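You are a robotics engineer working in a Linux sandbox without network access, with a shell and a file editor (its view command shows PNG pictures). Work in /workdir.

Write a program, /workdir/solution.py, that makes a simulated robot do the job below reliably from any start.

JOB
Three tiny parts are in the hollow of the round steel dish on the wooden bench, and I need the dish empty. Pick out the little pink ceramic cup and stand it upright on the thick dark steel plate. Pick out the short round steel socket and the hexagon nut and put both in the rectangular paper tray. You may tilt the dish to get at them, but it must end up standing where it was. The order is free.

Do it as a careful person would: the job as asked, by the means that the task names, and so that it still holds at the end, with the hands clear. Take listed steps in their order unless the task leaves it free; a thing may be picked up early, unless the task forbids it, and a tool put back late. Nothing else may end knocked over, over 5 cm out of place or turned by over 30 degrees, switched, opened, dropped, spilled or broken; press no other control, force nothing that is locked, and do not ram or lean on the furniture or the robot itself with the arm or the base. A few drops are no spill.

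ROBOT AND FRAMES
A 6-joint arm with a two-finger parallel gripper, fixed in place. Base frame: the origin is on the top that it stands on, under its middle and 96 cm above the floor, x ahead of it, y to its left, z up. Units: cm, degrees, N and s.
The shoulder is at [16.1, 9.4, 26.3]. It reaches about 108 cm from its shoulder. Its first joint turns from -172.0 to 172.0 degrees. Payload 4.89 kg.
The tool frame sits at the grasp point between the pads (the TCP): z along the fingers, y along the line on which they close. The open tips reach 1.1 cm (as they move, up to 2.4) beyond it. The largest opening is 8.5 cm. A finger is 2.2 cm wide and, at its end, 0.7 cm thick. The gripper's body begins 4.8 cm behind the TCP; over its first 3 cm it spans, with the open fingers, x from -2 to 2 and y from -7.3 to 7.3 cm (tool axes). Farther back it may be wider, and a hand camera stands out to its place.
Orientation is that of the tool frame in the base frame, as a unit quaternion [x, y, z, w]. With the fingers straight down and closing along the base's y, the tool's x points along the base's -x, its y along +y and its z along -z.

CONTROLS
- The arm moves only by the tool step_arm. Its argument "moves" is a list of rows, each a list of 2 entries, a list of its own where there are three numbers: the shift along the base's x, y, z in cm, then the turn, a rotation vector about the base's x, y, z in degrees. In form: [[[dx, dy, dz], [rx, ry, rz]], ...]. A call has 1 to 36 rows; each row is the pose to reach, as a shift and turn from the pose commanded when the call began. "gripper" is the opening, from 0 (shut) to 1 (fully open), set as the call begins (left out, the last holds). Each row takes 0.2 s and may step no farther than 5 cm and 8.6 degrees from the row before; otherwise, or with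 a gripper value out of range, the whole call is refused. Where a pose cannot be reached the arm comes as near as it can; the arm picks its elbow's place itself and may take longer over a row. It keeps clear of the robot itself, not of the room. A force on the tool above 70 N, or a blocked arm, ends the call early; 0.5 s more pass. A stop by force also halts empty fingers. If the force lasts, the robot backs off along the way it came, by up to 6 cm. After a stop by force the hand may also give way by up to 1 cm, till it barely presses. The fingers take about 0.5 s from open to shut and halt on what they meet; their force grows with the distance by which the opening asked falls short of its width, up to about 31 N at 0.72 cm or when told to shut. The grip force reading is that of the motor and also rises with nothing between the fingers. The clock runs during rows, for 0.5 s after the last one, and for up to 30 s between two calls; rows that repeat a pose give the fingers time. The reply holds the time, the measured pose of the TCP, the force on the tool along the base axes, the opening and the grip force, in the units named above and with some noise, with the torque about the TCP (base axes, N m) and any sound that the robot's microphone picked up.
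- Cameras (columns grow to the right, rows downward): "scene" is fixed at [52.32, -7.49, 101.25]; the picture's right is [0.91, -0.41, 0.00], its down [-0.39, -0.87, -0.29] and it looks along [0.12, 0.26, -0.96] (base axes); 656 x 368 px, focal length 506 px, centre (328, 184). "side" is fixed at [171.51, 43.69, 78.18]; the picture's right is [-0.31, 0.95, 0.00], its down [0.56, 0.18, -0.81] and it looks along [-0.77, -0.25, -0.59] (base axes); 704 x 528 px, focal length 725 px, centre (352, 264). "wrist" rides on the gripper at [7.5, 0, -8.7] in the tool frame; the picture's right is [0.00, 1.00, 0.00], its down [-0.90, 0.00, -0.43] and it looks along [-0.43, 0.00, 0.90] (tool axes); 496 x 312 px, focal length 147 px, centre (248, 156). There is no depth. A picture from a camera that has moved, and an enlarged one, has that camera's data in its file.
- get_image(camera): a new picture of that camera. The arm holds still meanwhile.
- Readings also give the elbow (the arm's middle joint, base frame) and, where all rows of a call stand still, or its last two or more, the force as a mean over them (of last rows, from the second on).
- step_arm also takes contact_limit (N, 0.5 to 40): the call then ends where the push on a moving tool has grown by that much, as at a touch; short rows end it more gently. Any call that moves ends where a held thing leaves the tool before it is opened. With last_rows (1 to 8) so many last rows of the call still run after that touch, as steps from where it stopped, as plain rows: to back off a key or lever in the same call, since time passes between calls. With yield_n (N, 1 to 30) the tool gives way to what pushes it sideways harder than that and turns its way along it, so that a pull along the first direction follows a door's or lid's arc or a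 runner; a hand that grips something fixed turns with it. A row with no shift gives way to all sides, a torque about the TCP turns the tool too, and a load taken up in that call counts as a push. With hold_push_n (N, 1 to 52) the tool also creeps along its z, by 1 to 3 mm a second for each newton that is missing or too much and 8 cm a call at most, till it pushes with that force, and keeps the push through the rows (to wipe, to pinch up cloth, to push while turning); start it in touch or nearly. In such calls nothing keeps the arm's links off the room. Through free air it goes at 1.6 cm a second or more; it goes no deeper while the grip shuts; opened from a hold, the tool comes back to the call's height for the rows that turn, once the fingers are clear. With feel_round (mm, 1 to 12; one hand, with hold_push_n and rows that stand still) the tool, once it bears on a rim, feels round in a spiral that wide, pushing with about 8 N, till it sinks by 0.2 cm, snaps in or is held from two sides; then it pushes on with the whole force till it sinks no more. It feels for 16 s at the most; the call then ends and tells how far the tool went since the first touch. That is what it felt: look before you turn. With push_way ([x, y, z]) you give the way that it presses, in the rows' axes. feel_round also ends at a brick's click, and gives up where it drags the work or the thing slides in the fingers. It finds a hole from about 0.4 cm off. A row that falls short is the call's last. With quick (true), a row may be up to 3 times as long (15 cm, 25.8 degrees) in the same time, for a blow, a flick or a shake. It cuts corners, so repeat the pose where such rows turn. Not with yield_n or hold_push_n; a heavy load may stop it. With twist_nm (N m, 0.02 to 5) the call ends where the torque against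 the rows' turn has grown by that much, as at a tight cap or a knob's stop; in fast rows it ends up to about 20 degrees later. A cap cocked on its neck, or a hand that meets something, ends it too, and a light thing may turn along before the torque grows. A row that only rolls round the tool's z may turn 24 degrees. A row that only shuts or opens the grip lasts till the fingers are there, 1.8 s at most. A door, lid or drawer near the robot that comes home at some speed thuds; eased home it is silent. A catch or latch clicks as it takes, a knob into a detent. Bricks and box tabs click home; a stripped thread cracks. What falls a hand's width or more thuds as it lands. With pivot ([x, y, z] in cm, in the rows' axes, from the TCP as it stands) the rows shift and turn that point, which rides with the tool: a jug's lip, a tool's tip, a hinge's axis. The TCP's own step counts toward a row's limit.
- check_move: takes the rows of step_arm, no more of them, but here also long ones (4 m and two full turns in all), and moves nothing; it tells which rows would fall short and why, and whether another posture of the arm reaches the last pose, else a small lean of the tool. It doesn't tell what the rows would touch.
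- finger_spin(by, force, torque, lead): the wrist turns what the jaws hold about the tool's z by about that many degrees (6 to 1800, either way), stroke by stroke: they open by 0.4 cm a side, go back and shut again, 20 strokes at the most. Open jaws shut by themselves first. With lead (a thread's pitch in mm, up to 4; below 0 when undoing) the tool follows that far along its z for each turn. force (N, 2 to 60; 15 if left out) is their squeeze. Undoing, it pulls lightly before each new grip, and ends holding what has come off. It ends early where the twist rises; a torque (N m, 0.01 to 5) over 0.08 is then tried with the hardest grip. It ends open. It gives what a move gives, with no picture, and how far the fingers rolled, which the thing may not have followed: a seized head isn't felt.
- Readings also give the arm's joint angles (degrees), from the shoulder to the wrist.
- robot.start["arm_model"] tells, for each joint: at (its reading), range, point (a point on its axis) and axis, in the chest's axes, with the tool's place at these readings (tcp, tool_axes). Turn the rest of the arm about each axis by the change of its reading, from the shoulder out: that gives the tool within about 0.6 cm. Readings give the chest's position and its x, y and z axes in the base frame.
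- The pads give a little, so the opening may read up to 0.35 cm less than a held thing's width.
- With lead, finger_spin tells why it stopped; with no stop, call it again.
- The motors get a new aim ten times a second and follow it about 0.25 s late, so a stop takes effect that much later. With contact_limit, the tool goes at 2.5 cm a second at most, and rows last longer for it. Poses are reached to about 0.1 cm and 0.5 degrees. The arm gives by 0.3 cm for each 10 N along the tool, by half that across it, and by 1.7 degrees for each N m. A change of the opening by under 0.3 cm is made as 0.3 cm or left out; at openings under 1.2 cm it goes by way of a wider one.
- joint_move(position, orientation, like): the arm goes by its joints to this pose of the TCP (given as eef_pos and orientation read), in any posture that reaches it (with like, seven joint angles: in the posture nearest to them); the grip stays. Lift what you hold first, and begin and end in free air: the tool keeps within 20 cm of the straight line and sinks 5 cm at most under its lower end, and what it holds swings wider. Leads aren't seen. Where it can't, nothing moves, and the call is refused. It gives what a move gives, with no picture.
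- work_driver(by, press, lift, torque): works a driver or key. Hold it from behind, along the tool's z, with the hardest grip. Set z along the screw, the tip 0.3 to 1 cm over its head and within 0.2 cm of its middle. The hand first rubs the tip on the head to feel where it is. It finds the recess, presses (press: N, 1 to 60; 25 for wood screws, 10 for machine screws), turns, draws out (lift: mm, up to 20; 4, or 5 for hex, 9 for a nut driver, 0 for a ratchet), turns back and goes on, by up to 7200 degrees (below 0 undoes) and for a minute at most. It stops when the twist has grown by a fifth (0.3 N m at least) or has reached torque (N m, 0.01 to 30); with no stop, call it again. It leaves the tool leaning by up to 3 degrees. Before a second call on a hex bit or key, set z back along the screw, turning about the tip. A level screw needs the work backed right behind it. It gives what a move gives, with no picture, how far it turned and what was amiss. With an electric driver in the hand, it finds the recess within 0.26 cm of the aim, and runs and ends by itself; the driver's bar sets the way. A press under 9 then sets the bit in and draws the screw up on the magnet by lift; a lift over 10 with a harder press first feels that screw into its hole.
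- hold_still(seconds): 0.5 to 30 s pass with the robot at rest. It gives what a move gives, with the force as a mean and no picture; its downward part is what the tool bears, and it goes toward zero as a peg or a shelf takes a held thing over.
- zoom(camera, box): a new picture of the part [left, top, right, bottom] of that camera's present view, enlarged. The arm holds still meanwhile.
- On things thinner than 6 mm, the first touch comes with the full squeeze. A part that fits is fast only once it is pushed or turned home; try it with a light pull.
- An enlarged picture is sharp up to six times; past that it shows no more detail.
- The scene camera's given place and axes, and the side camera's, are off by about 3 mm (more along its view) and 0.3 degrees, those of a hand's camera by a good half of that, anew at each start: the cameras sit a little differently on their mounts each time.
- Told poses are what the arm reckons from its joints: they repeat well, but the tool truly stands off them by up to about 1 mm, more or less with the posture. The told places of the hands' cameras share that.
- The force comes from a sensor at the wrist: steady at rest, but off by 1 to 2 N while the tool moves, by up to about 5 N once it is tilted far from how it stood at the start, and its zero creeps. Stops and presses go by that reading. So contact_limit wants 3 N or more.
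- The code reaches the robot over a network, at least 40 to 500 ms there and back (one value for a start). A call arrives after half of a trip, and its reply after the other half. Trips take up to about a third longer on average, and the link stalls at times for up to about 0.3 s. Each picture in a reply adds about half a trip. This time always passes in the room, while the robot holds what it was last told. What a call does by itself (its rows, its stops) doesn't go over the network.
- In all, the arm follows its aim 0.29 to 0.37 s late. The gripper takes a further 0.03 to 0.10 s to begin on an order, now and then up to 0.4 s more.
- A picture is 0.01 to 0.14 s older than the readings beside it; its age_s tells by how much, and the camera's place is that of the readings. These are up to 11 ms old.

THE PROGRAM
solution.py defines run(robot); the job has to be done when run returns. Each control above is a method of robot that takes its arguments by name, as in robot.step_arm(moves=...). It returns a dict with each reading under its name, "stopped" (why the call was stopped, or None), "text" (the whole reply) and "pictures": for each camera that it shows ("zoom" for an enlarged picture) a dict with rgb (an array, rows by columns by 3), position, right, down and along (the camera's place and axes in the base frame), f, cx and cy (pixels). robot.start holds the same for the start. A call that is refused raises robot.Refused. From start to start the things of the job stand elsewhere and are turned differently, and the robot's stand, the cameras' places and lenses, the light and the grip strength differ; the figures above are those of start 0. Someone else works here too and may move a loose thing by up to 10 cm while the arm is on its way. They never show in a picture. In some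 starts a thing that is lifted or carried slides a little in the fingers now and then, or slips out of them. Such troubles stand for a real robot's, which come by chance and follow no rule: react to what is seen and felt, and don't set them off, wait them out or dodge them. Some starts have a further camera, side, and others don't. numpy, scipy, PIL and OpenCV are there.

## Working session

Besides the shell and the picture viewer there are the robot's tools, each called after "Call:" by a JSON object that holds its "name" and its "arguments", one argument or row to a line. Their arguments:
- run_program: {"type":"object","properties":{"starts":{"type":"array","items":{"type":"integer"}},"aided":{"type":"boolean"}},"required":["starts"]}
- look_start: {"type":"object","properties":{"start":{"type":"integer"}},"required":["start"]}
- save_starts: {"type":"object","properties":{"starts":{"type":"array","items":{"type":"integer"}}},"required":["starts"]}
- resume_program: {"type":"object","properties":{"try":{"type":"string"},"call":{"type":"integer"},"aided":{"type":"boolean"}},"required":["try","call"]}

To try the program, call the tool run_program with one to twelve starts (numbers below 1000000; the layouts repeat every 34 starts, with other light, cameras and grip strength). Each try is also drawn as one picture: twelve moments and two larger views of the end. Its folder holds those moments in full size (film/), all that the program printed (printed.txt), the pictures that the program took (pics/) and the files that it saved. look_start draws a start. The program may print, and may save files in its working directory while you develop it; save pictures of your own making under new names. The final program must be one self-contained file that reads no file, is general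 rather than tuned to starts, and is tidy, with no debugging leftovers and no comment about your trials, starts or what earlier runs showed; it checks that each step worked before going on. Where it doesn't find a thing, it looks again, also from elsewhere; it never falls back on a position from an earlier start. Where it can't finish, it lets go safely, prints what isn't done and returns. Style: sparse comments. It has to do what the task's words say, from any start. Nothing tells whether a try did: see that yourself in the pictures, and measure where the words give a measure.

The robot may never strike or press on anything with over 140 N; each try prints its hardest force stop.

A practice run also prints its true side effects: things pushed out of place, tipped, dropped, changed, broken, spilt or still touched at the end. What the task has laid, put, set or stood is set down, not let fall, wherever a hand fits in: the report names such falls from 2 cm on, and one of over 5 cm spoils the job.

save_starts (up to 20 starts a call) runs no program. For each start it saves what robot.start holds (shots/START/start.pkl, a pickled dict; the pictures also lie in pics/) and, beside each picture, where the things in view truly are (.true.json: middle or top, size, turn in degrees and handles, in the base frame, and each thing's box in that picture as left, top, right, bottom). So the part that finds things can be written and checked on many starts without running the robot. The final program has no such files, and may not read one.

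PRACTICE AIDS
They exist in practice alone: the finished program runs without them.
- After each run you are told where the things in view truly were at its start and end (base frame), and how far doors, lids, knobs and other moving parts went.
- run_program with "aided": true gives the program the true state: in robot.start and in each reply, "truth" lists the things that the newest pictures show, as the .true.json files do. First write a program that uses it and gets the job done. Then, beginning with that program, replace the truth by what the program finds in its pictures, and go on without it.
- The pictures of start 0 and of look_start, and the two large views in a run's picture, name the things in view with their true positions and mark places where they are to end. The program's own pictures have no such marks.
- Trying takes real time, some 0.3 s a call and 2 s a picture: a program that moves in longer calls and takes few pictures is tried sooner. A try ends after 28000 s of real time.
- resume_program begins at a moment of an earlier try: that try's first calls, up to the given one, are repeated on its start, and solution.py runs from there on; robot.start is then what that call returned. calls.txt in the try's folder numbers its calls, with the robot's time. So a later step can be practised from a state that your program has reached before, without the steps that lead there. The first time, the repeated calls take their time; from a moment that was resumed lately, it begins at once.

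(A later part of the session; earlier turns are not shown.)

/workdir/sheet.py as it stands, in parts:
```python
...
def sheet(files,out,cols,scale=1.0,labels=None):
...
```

View /workdir/runs/058_start5108/film.png

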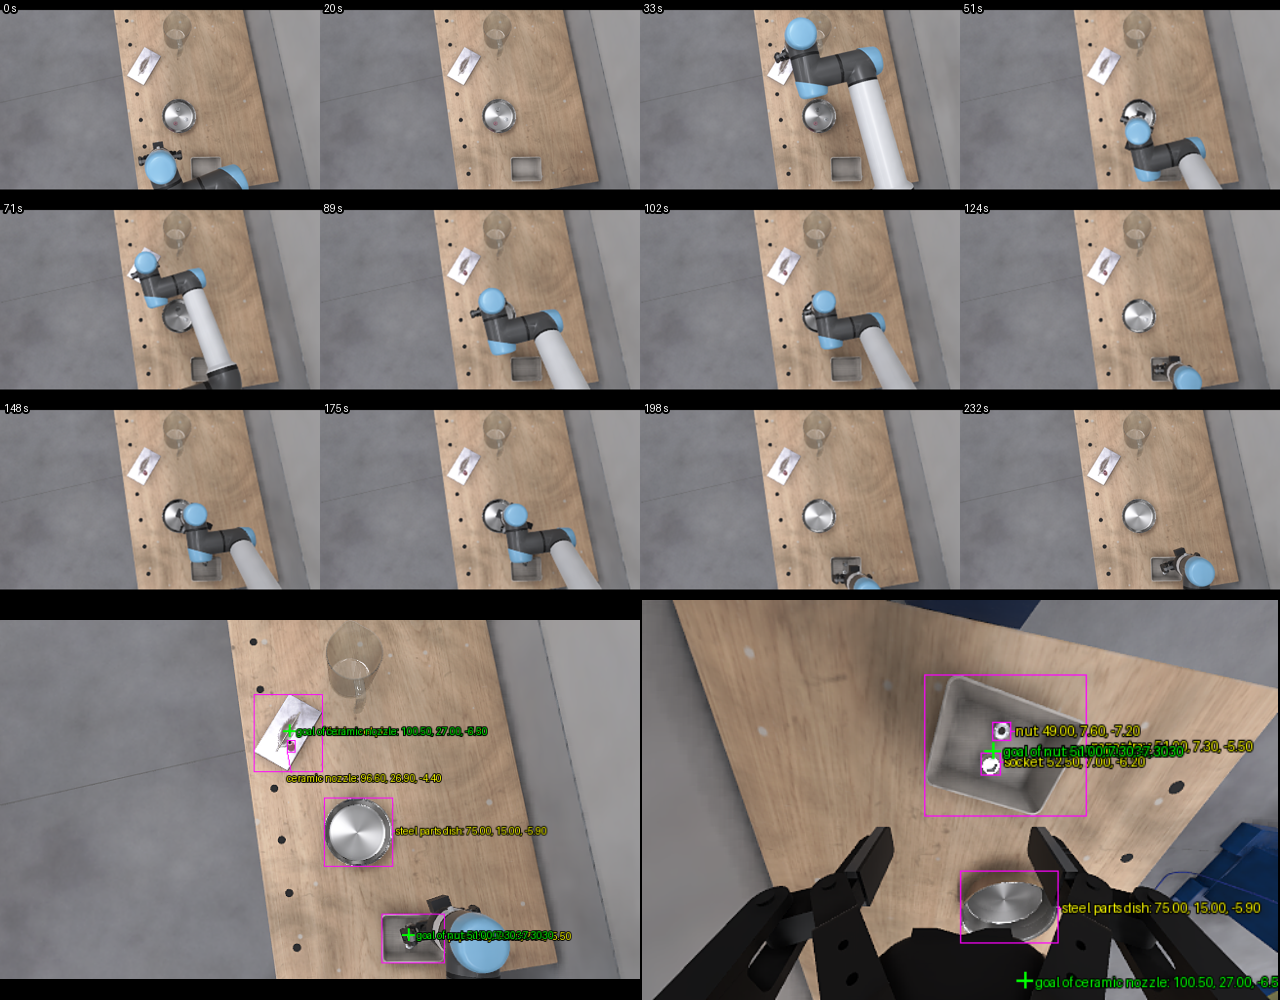

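Call:
{"name": "run_program", "arguments": {
  "starts": [5112,5113,5114,5115,5116,5117,5118,5119,5120,5121]
}}

```text
start 5112: the program ran to its end; ended at 222 s after 132 calls; force stops 0; side effects: none; picture: runs/059_start5112/film.png
truly, at the start (base frame, cm): ceramic nozzle middle [42.9, -11.8, 3.8], turned -45.0 degrees; thick steel plate middle [60.2, -20.1, 0.6], turned -144.0 degrees; socket middle [45.8, -17.4, 2.8], turned -45.0 degrees; paper tray middle [29.3, -25.0, 2.5], turned 20.0 degrees; nut middle [40.1, -16.0, 1.8], turned -45.0 degrees; steel parts dish middle [43.6, -15.3, 2.1], turned -45.0 degrees
truly, at the end (base frame, cm): ceramic nozzle middle [61.6, -22.2, 3.6], turned 12.0 degrees; thick steel plate middle [60.2, -20.1, 0.6], turned -144.0 degrees; socket middle [28.4, -23.3, 1.8], turned -88.0 degrees; paper tray middle [29.3, -25.0, 2.5], turned 20.0 degrees; nut middle [29.8, -26.7, 0.8], turned -131.0 degrees; steel parts dish middle [43.6, -15.3, 2.1], turned -45.0 degrees; measuring jug middle [65.3, -43.2, 7.3], turned 135.0 degrees
Done.

start 5113: the program ran to its end; ended at 257 s after 132 calls; force stops 0; side effects: none; picture: runs/059_start5113/film.png
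truly, at the start (base frame, cm): ceramic nozzle middle [78.6, 22.0, -4.2], turned 0.0 degrees; thick steel plate middle [96.0, 27.6, -7.4], turned 99.0 degrees; socket middle [84.6, 20.0, -5.2], turned 0.0 degrees; paper tray middle [55.2, 12.1, -5.5], turned 121.0 degrees; nut middle [79.6, 17.0, -6.2], turned 0.0 degrees
truly, at the end (base frame, cm): ceramic nozzle middle [93.5, 27.1, -4.4], turned 48.0 degrees; thick steel plate middle [96.0, 27.6, -7.4], turned 99.0 degrees; socket middle [56.8, 12.7, -6.2], turned 16.0 degrees; paper tray middle [55.2, 12.1, -5.5], turned 121.0 degrees; nut middle [53.6, 11.2, -7.2], turned -30.0 degrees; steel parts dish middle [81.6, 20.0, -5.9], turned 0.0 degrees
Done.

start 5114: the program ran to its end; ended at 225 s after 135 calls; force stops 0; side effects: none; picture: runs/059_start5114/film.png
truly, at the start (base frame, cm): ceramic nozzle middle [22.0, -26.4, 3.8], turned -90.0 degrees; thick steel plate middle [31.2, -50.4, 0.6], turned 67.0 degrees; socket middle [20.0, -32.4, 2.8], turned -90.0 degrees; paper tray middle [31.8, 1.1, 2.5], turned -180.0 degrees; nut middle [17.0, -27.4, 1.8], turned -90.0 degrees; measuring jug middle [15.6, -64.3, 7.3], turned 90.0 degrees; steel parts dish middle [20.0, -29.4, 2.1], turned -90.0 degrees; right fitting bench drawer middle [14.6, -32.8, -13.9], slid to 0.0 (shut 0.0, open 38.5)
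truly, at the end (base frame, cm): ceramic nozzle middle [33.5, -51.4, 3.6], turned -31.0 degrees; thick steel plate middle [31.2, -50.4, 0.6], turned 67.0 degrees; socket middle [34.0, 0.7, 1.8], turned -49.0 degrees; paper tray middle [31.8, 1.1, 2.5], turned -180.0 degrees; nut middle [29.3, 2.8, 0.8], turned -147.0 degrees; steel parts dish middle [20.0, -29.4, 2.1], turned -90.0 degrees
truly, parts that move: right fitting bench drawer slides from 0 (shut) to 385 (open) mm: 0 at the start, 0 to 0 on the way, 0 at the end
Done.

start 5115: the program ran to its end; ended at 376 s after 208 calls; force stops 0; side effects: none; picture: runs/059_start5115/film.png
truly, at the start (base frame, cm): ceramic nozzle middle [72.0, 27.0, -4.2], turned 0.0 degrees; thick steel plate middle [93.6, 15.4, -7.4], turned 88.0 degrees; socket middle [78.0, 25.0, -5.2], turned 0.0 degrees; paper tray middle [49.7, 15.4, -5.5], turned 42.0 degrees; nut middle [73.0, 22.0, -6.2], turned 0.0 degrees
truly, at the end (base frame, cm): ceramic nozzle middle [91.0, 15.6, -4.4], turned 40.0 degrees; thick steel plate middle [93.6, 15.4, -7.4], turned 88.0 degrees; socket middle [48.4, 16.9, -6.2], turned -65.0 degrees; paper tray middle [49.7, 15.4, -5.5], turned 42.0 degrees; nut middle [51.4, 16.9, -6.8], turned 42.0 degrees; steel parts dish middle [75.0, 25.0, -5.9], turned 0.0 degrees; right fitting bench drawer middle [82.8, 14.6, -21.9], slid to 0.0 (shut 0.0, open 38.5)
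truly, parts that move: right fitting bench drawer slides from 0 (shut) to 385 (open) mm: 0 at the start, 0 to 0 on the way, 0 at the end
The nut: it is not seen where it was.
The nut: it slipped from the fingers.
The nut: it is not seen where it was.
The nut: the fingers missed it.
Done.

start 5116: the program ran to its end; ended at 259 s after 136 calls; force stops 0; side effects: none; picture: runs/059_start5116/film.png
truly, at the start (base frame, cm): ceramic nozzle middle [81.2, 22.0, -4.2], turned 0.0 degrees; thick steel plate middle [102.8, 21.5, -7.4], turned -88.0 degrees; socket middle [87.2, 20.0, -5.2], turned 0.0 degrees; paper tray middle [53.2, 13.4, -5.5], turned 21.0 degrees; nut middle [82.2, 17.0, -6.2], turned 0.0 degrees
truly, at the end (base frame, cm): ceramic nozzle middle [100.3, 21.3, -4.4], turned 32.0 degrees; thick steel plate middle [102.8, 21.5, -7.4], turned -88.0 degrees; socket middle [53.8, 11.8, -6.2], turned -79.0 degrees; paper tray middle [53.2, 13.4, -5.5], turned 21.0 degrees; nut middle [52.6, 14.9, -7.2], turned 51.0 degrees; steel parts dish middle [84.2, 20.0, -5.9], turned 0.0 degrees
Done.

start 5117: the program ran to its end; ended at 226 s after 148 calls; force stops 0; side effects: none; picture: runs/059_start5117/film.png
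truly, at the start (base frame, cm): ceramic nozzle middle [72.0, -2.5, -4.2], turned 0.0 degrees; thick steel plate middle [105.1, 9.8, -7.4], turned 96.0 degrees; socket middle [78.0, -4.5, -5.2], turned 0.0 degrees; paper tray middle [50.8, -11.9, -5.5], turned 127.0 degrees; nut middle [73.0, -7.5, -6.2], turned 0.0 degrees; steel parts dish middle [75.0, -4.5, -5.9], turned 0.0 degrees
truly, at the end (base frame, cm): ceramic nozzle middle [102.7, 9.5, -4.4], turned 25.0 degrees; thick steel plate middle [105.1, 9.8, -7.4], turned 96.0 degrees; socket middle [49.2, -12.9, -6.2], turned 38.0 degrees; paper tray middle [50.8, -11.9, -5.5], turned 127.0 degrees; nut middle [52.1, -10.9, -7.2], turned -23.0 degrees; steel parts dish middle [75.0, -4.5, -5.9], turned 0.0 degrees
truly, parts that move: right fitting bench drawer slides from 0 (shut) to 385 (open) mm: 0 at the start, 0 to 0 on the way, 0 at the end
The socket: it is not seen where it was.
Done.

start 5118: the program ran to its end; ended at 301 s after 155 calls; force stops 0; side effects: none; picture: runs/059_start5118/film.png
truly, at the start (base frame, cm): ceramic nozzle middle [61.2, -17.0, 3.8], turned -180.0 degrees; thick steel plate middle [19.4, -27.6, 0.6], turned -161.0 degrees; socket middle [55.2, -15.0, 2.8], turned -180.0 degrees; paper tray middle [78.5, -15.0, 2.5], turned -28.0 degrees; nut middle [60.2, -12.0, 1.8], turned -180.0 degrees; measuring jug middle [23.3, -10.6, 7.3], turned 0.0 degrees; bench grinder plug middle [-12.0, 28.3, 22.0], turned 0.0 degrees
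truly, at the end (base frame, cm): ceramic nozzle middle [20.4, -30.0, 3.6], turned 172.0 degrees; thick steel plate middle [19.4, -27.6, 0.6], turned -161.0 degrees; socket middle [80.8, -16.2, 1.8], turned -148.0 degrees; paper tray middle [78.5, -15.0, 2.5], turned -28.0 degrees; nut middle [76.4, -13.8, 0.8], turned 121.0 degrees; steel parts dish middle [58.2, -15.0, 2.1], turned 180.0 degrees
The socket: it is not seen where it was.
Done.

start 5119: the program ran to its end; ended at 213 s after 132 calls; force stops 0; side effects: none; picture: runs/059_start5119/film.png
truly, at the start (base frame, cm): ceramic nozzle middle [72.0, 15.6, -4.2], turned 0.0 degrees; thick steel plate middle [95.1, 27.5, -7.4], turned -23.0 degrees; socket middle [78.0, 13.6, -5.2], turned 0.0 degrees; paper tray middle [65.0, -6.0, -5.5], turned 155.0 degrees; nut middle [73.0, 10.6, -6.2], turned 0.0 degrees
truly, at the end (base frame, cm): ceramic nozzle middle [94.1, 25.1, -4.4], turned 46.0 degrees; thick steel plate middle [95.1, 27.5, -7.4], turned -23.0 degrees; socket middle [63.9, -7.5, -6.2], turned 55.0 degrees; paper tray middle [65.0, -6.0, -5.5], turned 155.0 degrees; nut middle [65.7, -4.4, -7.2], turned 4.0 degrees; steel parts dish middle [75.0, 13.6, -5.9], turned 0.0 degrees
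Done.

start 5120: the program ran to its end; ended at 204 s after 136 calls; force stops 0; side effects: none; picture: runs/059_start5120/film.png
truly, at the start (base frame, cm): ceramic nozzle middle [76.7, 22.0, -4.2], turned 0.0 degrees; thick steel plate middle [93.8, 20.0, -7.4], turned -90.0 degrees; socket middle [82.7, 20.0, -5.2], turned 0.0 degrees; paper tray middle [46.7, 28.8, -5.5], turned 108.0 degrees; nut middle [77.7, 17.0, -6.2], turned 0.0 degrees
truly, at the end (base frame, cm): ceramic nozzle middle [91.2, 20.0, -4.4], turned 44.0 degrees; thick steel plate middle [93.8, 20.0, -7.4], turned -90.0 degrees; socket middle [48.5, 29.3, -6.2], turned 0.0 degrees; paper tray middle [46.7, 28.8, -5.5], turned 108.0 degrees; nut middle [45.0, 28.2, -7.2], turned -42.0 degrees; steel parts dish middle [79.7, 20.0, -5.9], turned 0.0 degrees
Done.

start 5121: the program ran to its end; ended at 275 s after 156 calls; force stops 0; side effects: none; picture: runs/059_start5121/film.png
truly, at the start (base frame, cm): ceramic nozzle middle [77.2, 22.0, -4.2], turned 0.0 degrees; thick steel plate middle [103.6, 31.4, -7.4], turned -39.0 degrees; socket middle [83.2, 20.0, -5.2], turned 0.0 degrees; paper tray middle [72.0, 1.4, -5.5], turned 94.0 degrees; nut middle [78.2, 17.0, -6.2], turned 0.0 degrees
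truly, at the end (base frame, cm): ceramic nozzle middle [101.8, 28.9, -4.4], turned 48.0 degrees; thick steel plate middle [103.6, 31.4, -7.4], turned -39.0 degrees; socket middle [74.0, 1.6, -6.2], turned 43.0 degrees; paper tray middle [72.0, 1.4, -5.5], turned 94.0 degrees; nut middle [70.1, 1.3, -7.2], turned -56.0 degrees; steel parts dish middle [80.2, 20.0, -5.9], turned 0.0 degrees; measuring jug middle [115.1, 15.6, -0.7], turned 180.0 degrees
The socket: it is not seen where it was.
Done.
```

Call:
{"name": "run_program", "arguments": {
  "starts": [5122,5123,5124,5125,5126,5128,5129,5130,5131,5132]
}}

```text
start 5122: the program ran to its end; ended at 205 s after 134 calls; force stops 0; side effects: none; picture: runs/060_start5122/film.png
truly, at the start (base frame, cm): ceramic nozzle middle [72.0, 16.7, -4.2], turned 0.0 degrees; thick steel plate middle [100.4, 27.8, -7.4], turned -42.0 degrees; socket middle [78.0, 14.7, -5.2], turned 0.0 degrees; paper tray middle [63.3, 29.8, -5.5], turned 172.0 degrees; nut middle [73.0, 11.7, -6.2], turned 0.0 degrees
truly, at the end (base frame, cm): ceramic nozzle middle [96.5, 28.0, -4.4], turned 48.0 degrees; thick steel plate middle [100.4, 27.8, -7.4], turned -42.0 degrees; socket middle [63.4, 31.4, -6.2], turned 72.0 degrees; paper tray middle [63.3, 29.8, -5.5], turned 172.0 degrees; nut middle [63.0, 28.0, -7.2], turned 20.0 degrees; steel parts dish middle [75.0, 14.7, -5.9], turned 0.0 degrees
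Done.

start 5123: the program ran to its end; ended at 259 s after 132 calls; force stops 0; side effects: none; picture: runs/060_start5123/film.png
truly, at the start (base frame, cm): ceramic nozzle middle [43.4, -12.2, 3.8], turned -45.0 degrees; thick steel plate middle [45.5, -37.2, 0.6], turned -151.0 degrees; socket middle [46.2, -17.9, 2.8], turned -45.0 degrees; paper tray middle [30.6, 10.5, 2.5], turned 120.0 degrees; nut middle [40.5, -16.5, 1.8], turned -45.0 degrees; steel parts dish middle [44.1, -15.8, 2.1], turned -45.0 degrees; measuring jug middle [65.7, -43.6, 7.3], turned 135.0 degrees; bench grinder plug middle [45.1, -78.0, 22.0], turned 135.0 degrees
truly, at the end (base frame, cm): ceramic nozzle middle [46.6, -39.2, 3.6], turned -10.0 degrees; thick steel plate middle [45.5, -37.2, 0.6], turned -151.0 degrees; socket middle [31.6, 11.2, 1.8], turned 15.0 degrees; paper tray middle [30.6, 10.5, 2.5], turned 120.0 degrees; nut middle [28.8, 9.5, 0.8], turned -28.0 degrees; steel parts dish middle [44.1, -15.8, 2.1], turned -45.0 degrees; right fitting bench drawer middle [33.5, -12.8, -13.9], slid to 0.0 (shut 0.0, open 38.5)
truly, parts that move: right fitting bench drawer slides from 0 (shut) to 385 (open) mm: 0 at the start, 0 to 0 on the way, 0 at the end
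Done.

start 5124: the program ran to its end; ended at 213 s after 132 calls; force stops 0; side effects: none; picture: runs/060_start5124/film.png
truly, at the start (base frame, cm): ceramic nozzle middle [72.0, 13.2, -4.2], turned 0.0 degrees; thick steel plate middle [93.6, 26.2, -7.4], turned -87.0 degrees; socket middle [78.0, 11.2, -5.2], turned 0.0 degrees; paper tray middle [46.2, -7.2, -5.5], turned -74.0 degrees; nut middle [73.0, 8.2, -6.2], turned 0.0 degrees; steel parts dish middle [75.0, 11.2, -5.9], turned 0.0 degrees
truly, at the end (base frame, cm): ceramic nozzle middle [91.1, 26.1, -4.4], turned 48.0 degrees; thick steel plate middle [93.6, 26.2, -7.4], turned -87.0 degrees; socket middle [44.3, -7.8, -6.2], turned 6.0 degrees; paper tray middle [46.2, -7.2, -5.5], turned -74.0 degrees; nut middle [47.9, -6.6, -7.2], turned -44.0 degrees; steel parts dish middle [75.0, 11.2, -5.9], turned 0.0 degrees
Done.

start 5125: the program ran to its end; ended at 240 s after 150 calls; force stops 0; side effects: none; picture: runs/060_start5125/film.png
truly, at the start (base frame, cm): ceramic nozzle middle [79.1, 17.0, -4.2], turned 0.0 degrees; thick steel plate middle [99.3, 9.7, -7.4], turned 72.0 degrees; socket middle [85.1, 15.0, -5.2], turned 0.0 degrees; paper tray middle [58.9, 22.2, -5.5], turned 36.0 degrees; nut middle [80.1, 12.0, -6.2], turned 0.0 degrees
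truly, at the end (base frame, cm): ceramic nozzle middle [96.8, 10.6, -4.4], turned 37.0 degrees; thick steel plate middle [99.3, 9.7, -7.4], turned 72.0 degrees; socket middle [57.8, 23.8, -6.2], turned -61.0 degrees; paper tray middle [58.9, 22.2, -5.5], turned 36.0 degrees; nut middle [60.1, 20.5, -7.2], turned -55.0 degrees; steel parts dish middle [82.1, 15.0, -5.9], turned 0.0 degrees
The nut: it is not seen where it was.
Done.

start 5126: the program ran to its end; ended at 226 s after 136 calls; force stops 0; side effects: none; picture: runs/060_start5126/film.png
truly, at the start (base frame, cm): ceramic nozzle middle [82.1, 22.0, -4.2], turned 0.0 degrees; thick steel plate middle [105.1, 25.0, -7.4], turned 90.0 degrees; socket middle [88.1, 20.0, -5.2], turned 0.0 degrees; paper tray middle [60.2, -3.5, -5.5], turned 4.0 degrees; nut middle [83.1, 17.0, -6.2], turned 0.0 degrees
truly, at the end (base frame, cm): ceramic nozzle middle [102.5, 25.0, -4.4], turned 45.0 degrees; thick steel plate middle [105.1, 25.0, -7.4], turned 90.0 degrees; socket middle [60.0, -1.6, -6.2], turned -97.0 degrees; paper tray middle [60.2, -3.5, -5.5], turned 4.0 degrees; nut middle [60.2, -5.4, -7.2], turned 34.0 degrees; steel parts dish middle [85.1, 20.0, -5.9], turned 0.0 degrees; right fitting bench drawer middle [87.8, 14.6, -21.9], slid to 0.0 (shut 0.0, open 38.5)
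truly, parts that move: right fitting bench drawer slides from 0 (shut) to 385 (open) mm: 0 at the start, 0 to 0 on the way, 0 at the end
Done.

start 5128: the program ran to its end; ended at 274 s after 136 calls; force stops 0; side effects: none; picture: runs/060_start5128/film.png
truly, at the start (base frame, cm): ceramic nozzle middle [72.0, 12.5, -4.2], turned 0.0 degrees; thick steel plate middle [103.0, 24.3, -7.4], turned 26.0 degrees; socket middle [78.0, 10.5, -5.2], turned 0.0 degrees; paper tray middle [51.3, -13.0, -5.5], turned 176.0 degrees; nut middle [73.0, 7.5, -6.2], turned 0.0 degrees; steel parts dish middle [75.0, 10.5, -5.9], turned 0.0 degrees
truly, at the end (base frame, cm): ceramic nozzle middle [97.9, 24.5, -4.4], turned 46.0 degrees; thick steel plate middle [103.0, 24.3, -7.4], turned 26.0 degrees; socket middle [51.2, -11.7, -6.2], turned 79.0 degrees; paper tray middle [51.3, -13.0, -5.5], turned 176.0 degrees; nut middle [51.2, -14.7, -7.2], turned 26.0 degrees; steel parts dish middle [75.0, 10.5, -5.9], turned 0.0 degrees
Done.

start 5129: the program ran to its end; ended at 236 s after 139 calls; force stops 0; side effects: none; picture: runs/060_start5129/film.png
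truly, at the start (base frame, cm): ceramic nozzle middle [41.6, -10.4, 3.8], turned -45.0 degrees; thick steel plate middle [52.8, -27.1, 0.6], turned 61.0 degrees; socket middle [44.4, -16.1, 2.8], turned -45.0 degrees; paper tray middle [28.9, 10.3, 2.5], turned 73.0 degrees; nut middle [38.8, -14.7, 1.8], turned -45.0 degrees; steel parts dish middle [42.3, -14.0, 2.1], turned -45.0 degrees
truly, at the end (base frame, cm): ceramic nozzle middle [50.7, -25.7, 3.6], turned 3.0 degrees; thick steel plate middle [52.8, -27.1, 0.6], turned 61.0 degrees; socket middle [30.3, 9.5, 1.8], turned -30.0 degrees; paper tray middle [28.9, 10.3, 2.5], turned 73.0 degrees; nut middle [27.0, 10.8, 0.8], turned -78.0 degrees; steel parts dish middle [42.3, -14.0, 2.1], turned -45.0 degrees; right fitting bench drawer middle [33.5, -12.8, -13.9], slid to 0.0 (shut 0.0, open 38.5)
truly, parts that move: right fitting bench drawer slides from 0 (shut) to 385 (open) mm: 0 at the start, 0 to 0 on the way, 0 at the end
Done.

start 5130: the program ran to its end; ended at 224 s after 153 calls; force stops 0; side effects: none; picture: runs/060_start5130/film.png
truly, at the start (base frame, cm): ceramic nozzle middle [21.9, -35.5, 3.8], turned -90.0 degrees; thick steel plate middle [30.2, -62.8, 0.6], turned -115.0 degrees; socket middle [19.9, -41.5, 2.8], turned -90.0 degrees; paper tray middle [23.7, -19.1, 2.5], turned 165.0 degrees; nut middle [16.9, -36.5, 1.8], turned -90.0 degrees; steel parts dish middle [19.9, -38.5, 2.1], turned -90.0 degrees
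truly, at the end (base frame, cm): ceramic nozzle middle [32.5, -63.9, 3.6], turned -37.0 degrees; thick steel plate middle [30.2, -62.8, 0.6], turned -115.0 degrees; socket middle [23.1, -20.4, 1.8], turned -121.0 degrees; paper tray middle [23.7, -19.1, 2.5], turned 165.0 degrees; nut middle [24.2, -17.2, 0.8], turned -142.0 degrees; steel parts dish middle [19.9, -38.5, 2.1], turned -90.0 degrees; right fitting bench drawer middle [14.5, -32.7, -13.9], slid to 0.0 (shut 0.0, open 38.5)
truly, parts that move: right fitting bench drawer slides from 0 (shut) to 385 (open) mm: 0 at the start, 0 to 0 on the way, 0 at the end; left fitting bench drawer slides from 0 (shut) to 385 (open) mm: 0 at the start, 0 to 0 on the way, 0 at the end
The nut: it slipped from the fingers.
Done.

start 5131: the program ran to its end; ended at 308 s after 176 calls; force stops 0; side effects: none; picture: runs/060_start5131/film.png
truly, at the start (base frame, cm): ceramic nozzle middle [77.0, 22.0, -4.2], turned 0.0 degrees; thick steel plate middle [96.6, 22.8, -7.4], turned -73.0 degrees; socket middle [83.0, 20.0, -5.2], turned 0.0 degrees; paper tray middle [58.2, -3.4, -5.5], turned 24.0 degrees; nut middle [78.0, 17.0, -6.2], turned 0.0 degrees
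truly, at the end (base frame, cm): ceramic nozzle middle [94.1, 22.0, -4.4], turned 45.0 degrees; thick steel plate middle [96.6, 22.8, -7.4], turned -73.0 degrees; socket middle [58.8, -5.5, -6.2], turned -79.0 degrees; paper tray middle [58.2, -3.4, -5.5], turned 24.0 degrees; nut middle [57.4, -1.8, -6.8], turned 114.0 degrees; steel parts dish middle [80.0, 20.0, -5.9], turned 0.0 degrees
The nut: it slipped from the fingers.
The nut: it slipped from the fingers.
Done.

start 5132: the program ran to its end; ended at 217 s after 146 calls; force stops 0; side effects: none; picture: runs/060_start5132/film.png
truly, at the start (base frame, cm): ceramic nozzle middle [72.0, 6.7, -4.2], turned 0.0 degrees; thick steel plate middle [95.1, 15.2, -7.4], turned 14.0 degrees; socket middle [78.0, 4.7, -5.2], turned 0.0 degrees; paper tray middle [66.0, -11.9, -5.5], turned -108.0 degrees; nut middle [73.0, 1.7, -6.2], turned 0.0 degrees; steel parts dish middle [75.0, 4.7, -5.9], turned 0.0 degrees
truly, at the end (base frame, cm): ceramic nozzle middle [95.7, 12.8, -4.4], turned 39.0 degrees; thick steel plate middle [95.1, 15.2, -7.4], turned 14.0 degrees; socket middle [66.5, -9.6, -6.2], turned -57.0 degrees; paper tray middle [66.1, -11.8, -5.5], turned -108.0 degrees; nut middle [63.5, -13.7, -7.2], turned -78.0 degrees; steel parts dish middle [75.0, 4.7, -5.9], turned 0.0 degrees; measuring jug middle [110.0, 0.3, -0.7], turned 180.0 degrees
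The socket: it is not seen where it was.
Done.
```

View /workdir/runs/059_start5115/film.png

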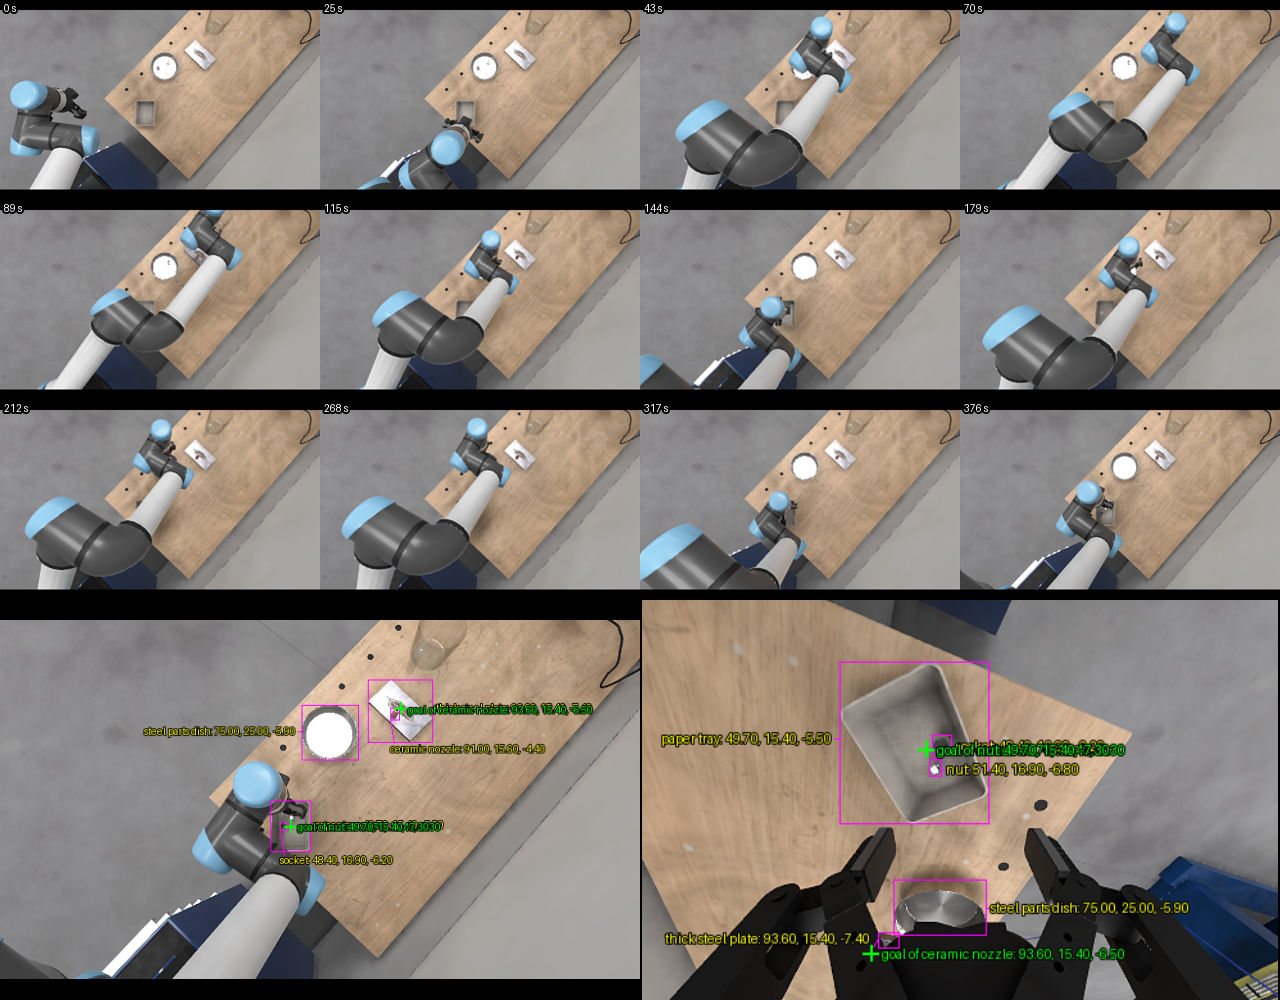

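```bash
cd /workdir && md5sum solution.py final_v4.py && cat runs/0{58,59,60}_start*/printed.txt | sort | uniq -c && grep -l slipped runs/0{58,59,60}_start*/printed.txt; ls runs/059_start5115/pics | grep png | tr '\n' ' '; cat sheet.py
```

```text
c7c790846bfe682107561ed5f6f7c381  solution.py
c7c790846bfe682107561ed5f6f7c381  final_v4.py
     32 Done.
      4 The nut: it is not seen where it was.
      5 The nut: it slipped from the fingers.
      1 The nut: the fingers missed it.
      7 The socket: it is not seen where it was.
runs/058_start5108/printed.txt
runs/059_start5115/printed.txt
runs/060_start5130/printed.txt
runs/060_start5131/printed.txt
000_scene.png 000_side.png 000_wrist.png 005_wrist.png 008_zoom.png 012_zoom.png 016_wrist.png 017_scene.png 021_wrist.png 022_scene.png 025_zoom.png 029_zoom.png 036_zoom.png 038_zoom.png 042_zoom.png 046_zoom.png 047_zoom.png 058_zoom.png 062_zoom.png 066_zoom.png 070_zoom.png 076_zoom.png 078_zoom.png 082_zoom.png 086_zoom.png 087_zoom.png 090_zoom.png 091_zoom.png 102_zoom.png 106_zoom.png 109_zoom.png 113_zoom.png 119_zoom.png 126_zoom.png 129_zoom.png 135_zoom.png 137_zoom.png 149_zoom.png 152_zoom.png 158_zoom.png 165_zoom.png 168_zoom.png 174_zoom.png 176_zoom.png 186_zoom.png 189_zoom.png 197_zoom.png 199_zoom.png 208_zoom.png 218_zoom.png 222_zoom.png 225_zoom.png 228_zoom.png 232_zoom.png 237_zoom.png 240_zoom.png 244_zoom.png import sys,cv2,numpy as np,os
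def sheet(files,out,cols,scale=1.0,labels=None):
    ims=[]
    for k,f in enumerate(files):
        im=cv2.imread(f) if isinstance(f,str) else f
        im=cv2.resize(im,None,fx=scale,fy=scale,interpolation=cv2.INTER_AREA if scale<1 else cv2.INTER_CUBIC)
        im=np.ascontiguousarray(im)
        if labels: cv2.putText(im,str(labels[k]),(4,16),0,0.55,(0,255,255),2)
        ims.append(im)
    h=max(i.shape[0] for i in ims); w=max(i.shape[1] for i in ims)
    rows=(len(ims)+cols-1)//cols
    S=np.zeros((rows*h,cols*w,3),np.uint8)
    for k,im in enumerate(ims):
        S[k//cols*h:k//cols*h+im.shape[0],k%cols*w:k%cols*w+im.shape[1]]=im
    cv2.imwrite(out,S)
if __name__=='__main__':
    cam=sys.argv[1]; ids=sys.argv[2].split(',')
    sheet([f'shots/{i}/pics/000_{cam}.png' for i in ids],'tmp/s.png',int(sys.argv[3]),float(sys.argv[4]),ids)
```

```bash
cd /workdir && python - <<'E'
from sheet import sheet
import cv2
ids=[109,113,119,126,129,135,137,149,152,158,165,168,174,176,186,189,197,199,222,244]
ims=[]
for i in ids:
    im=cv2.imread(f'runs/059_start5115/pics/{i:03d}_zoom.png'); s=250/max(im.shape[:2]); ims.append(cv2.resize(im,None,fx=s,fy=s,interpolation=cv2.INTER_AREA))
sheet(ims,'sheet5115.png',5,1.0,ids)
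E
```

```text
(no output)
```

View /workdir/sheet5115.png

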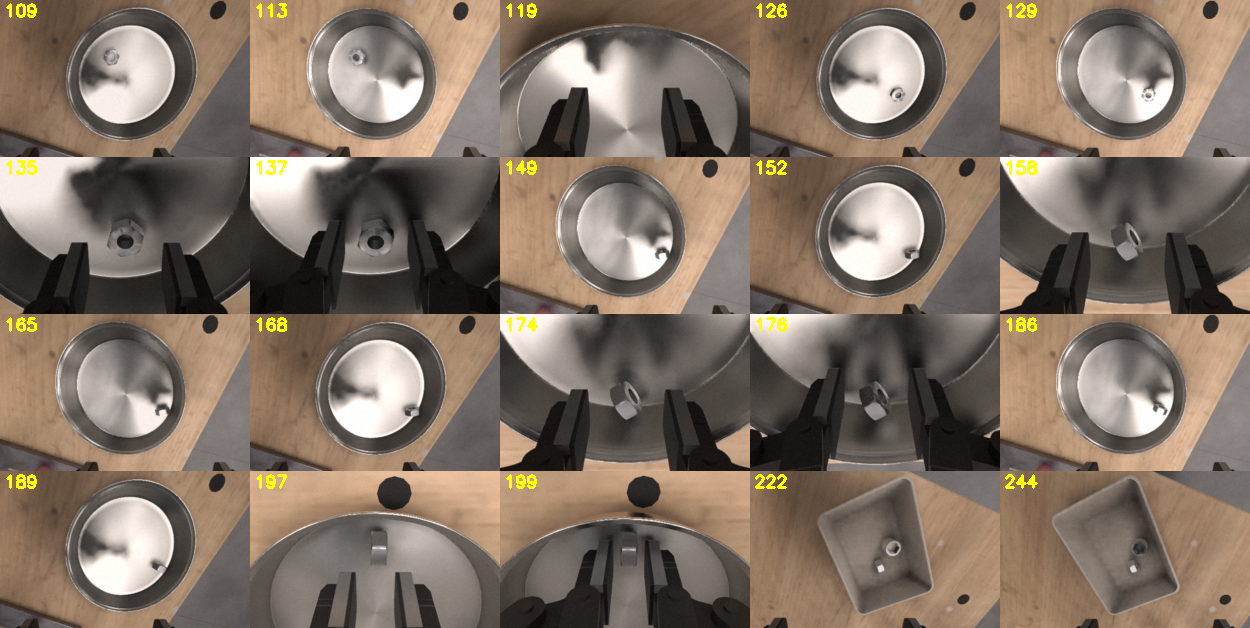

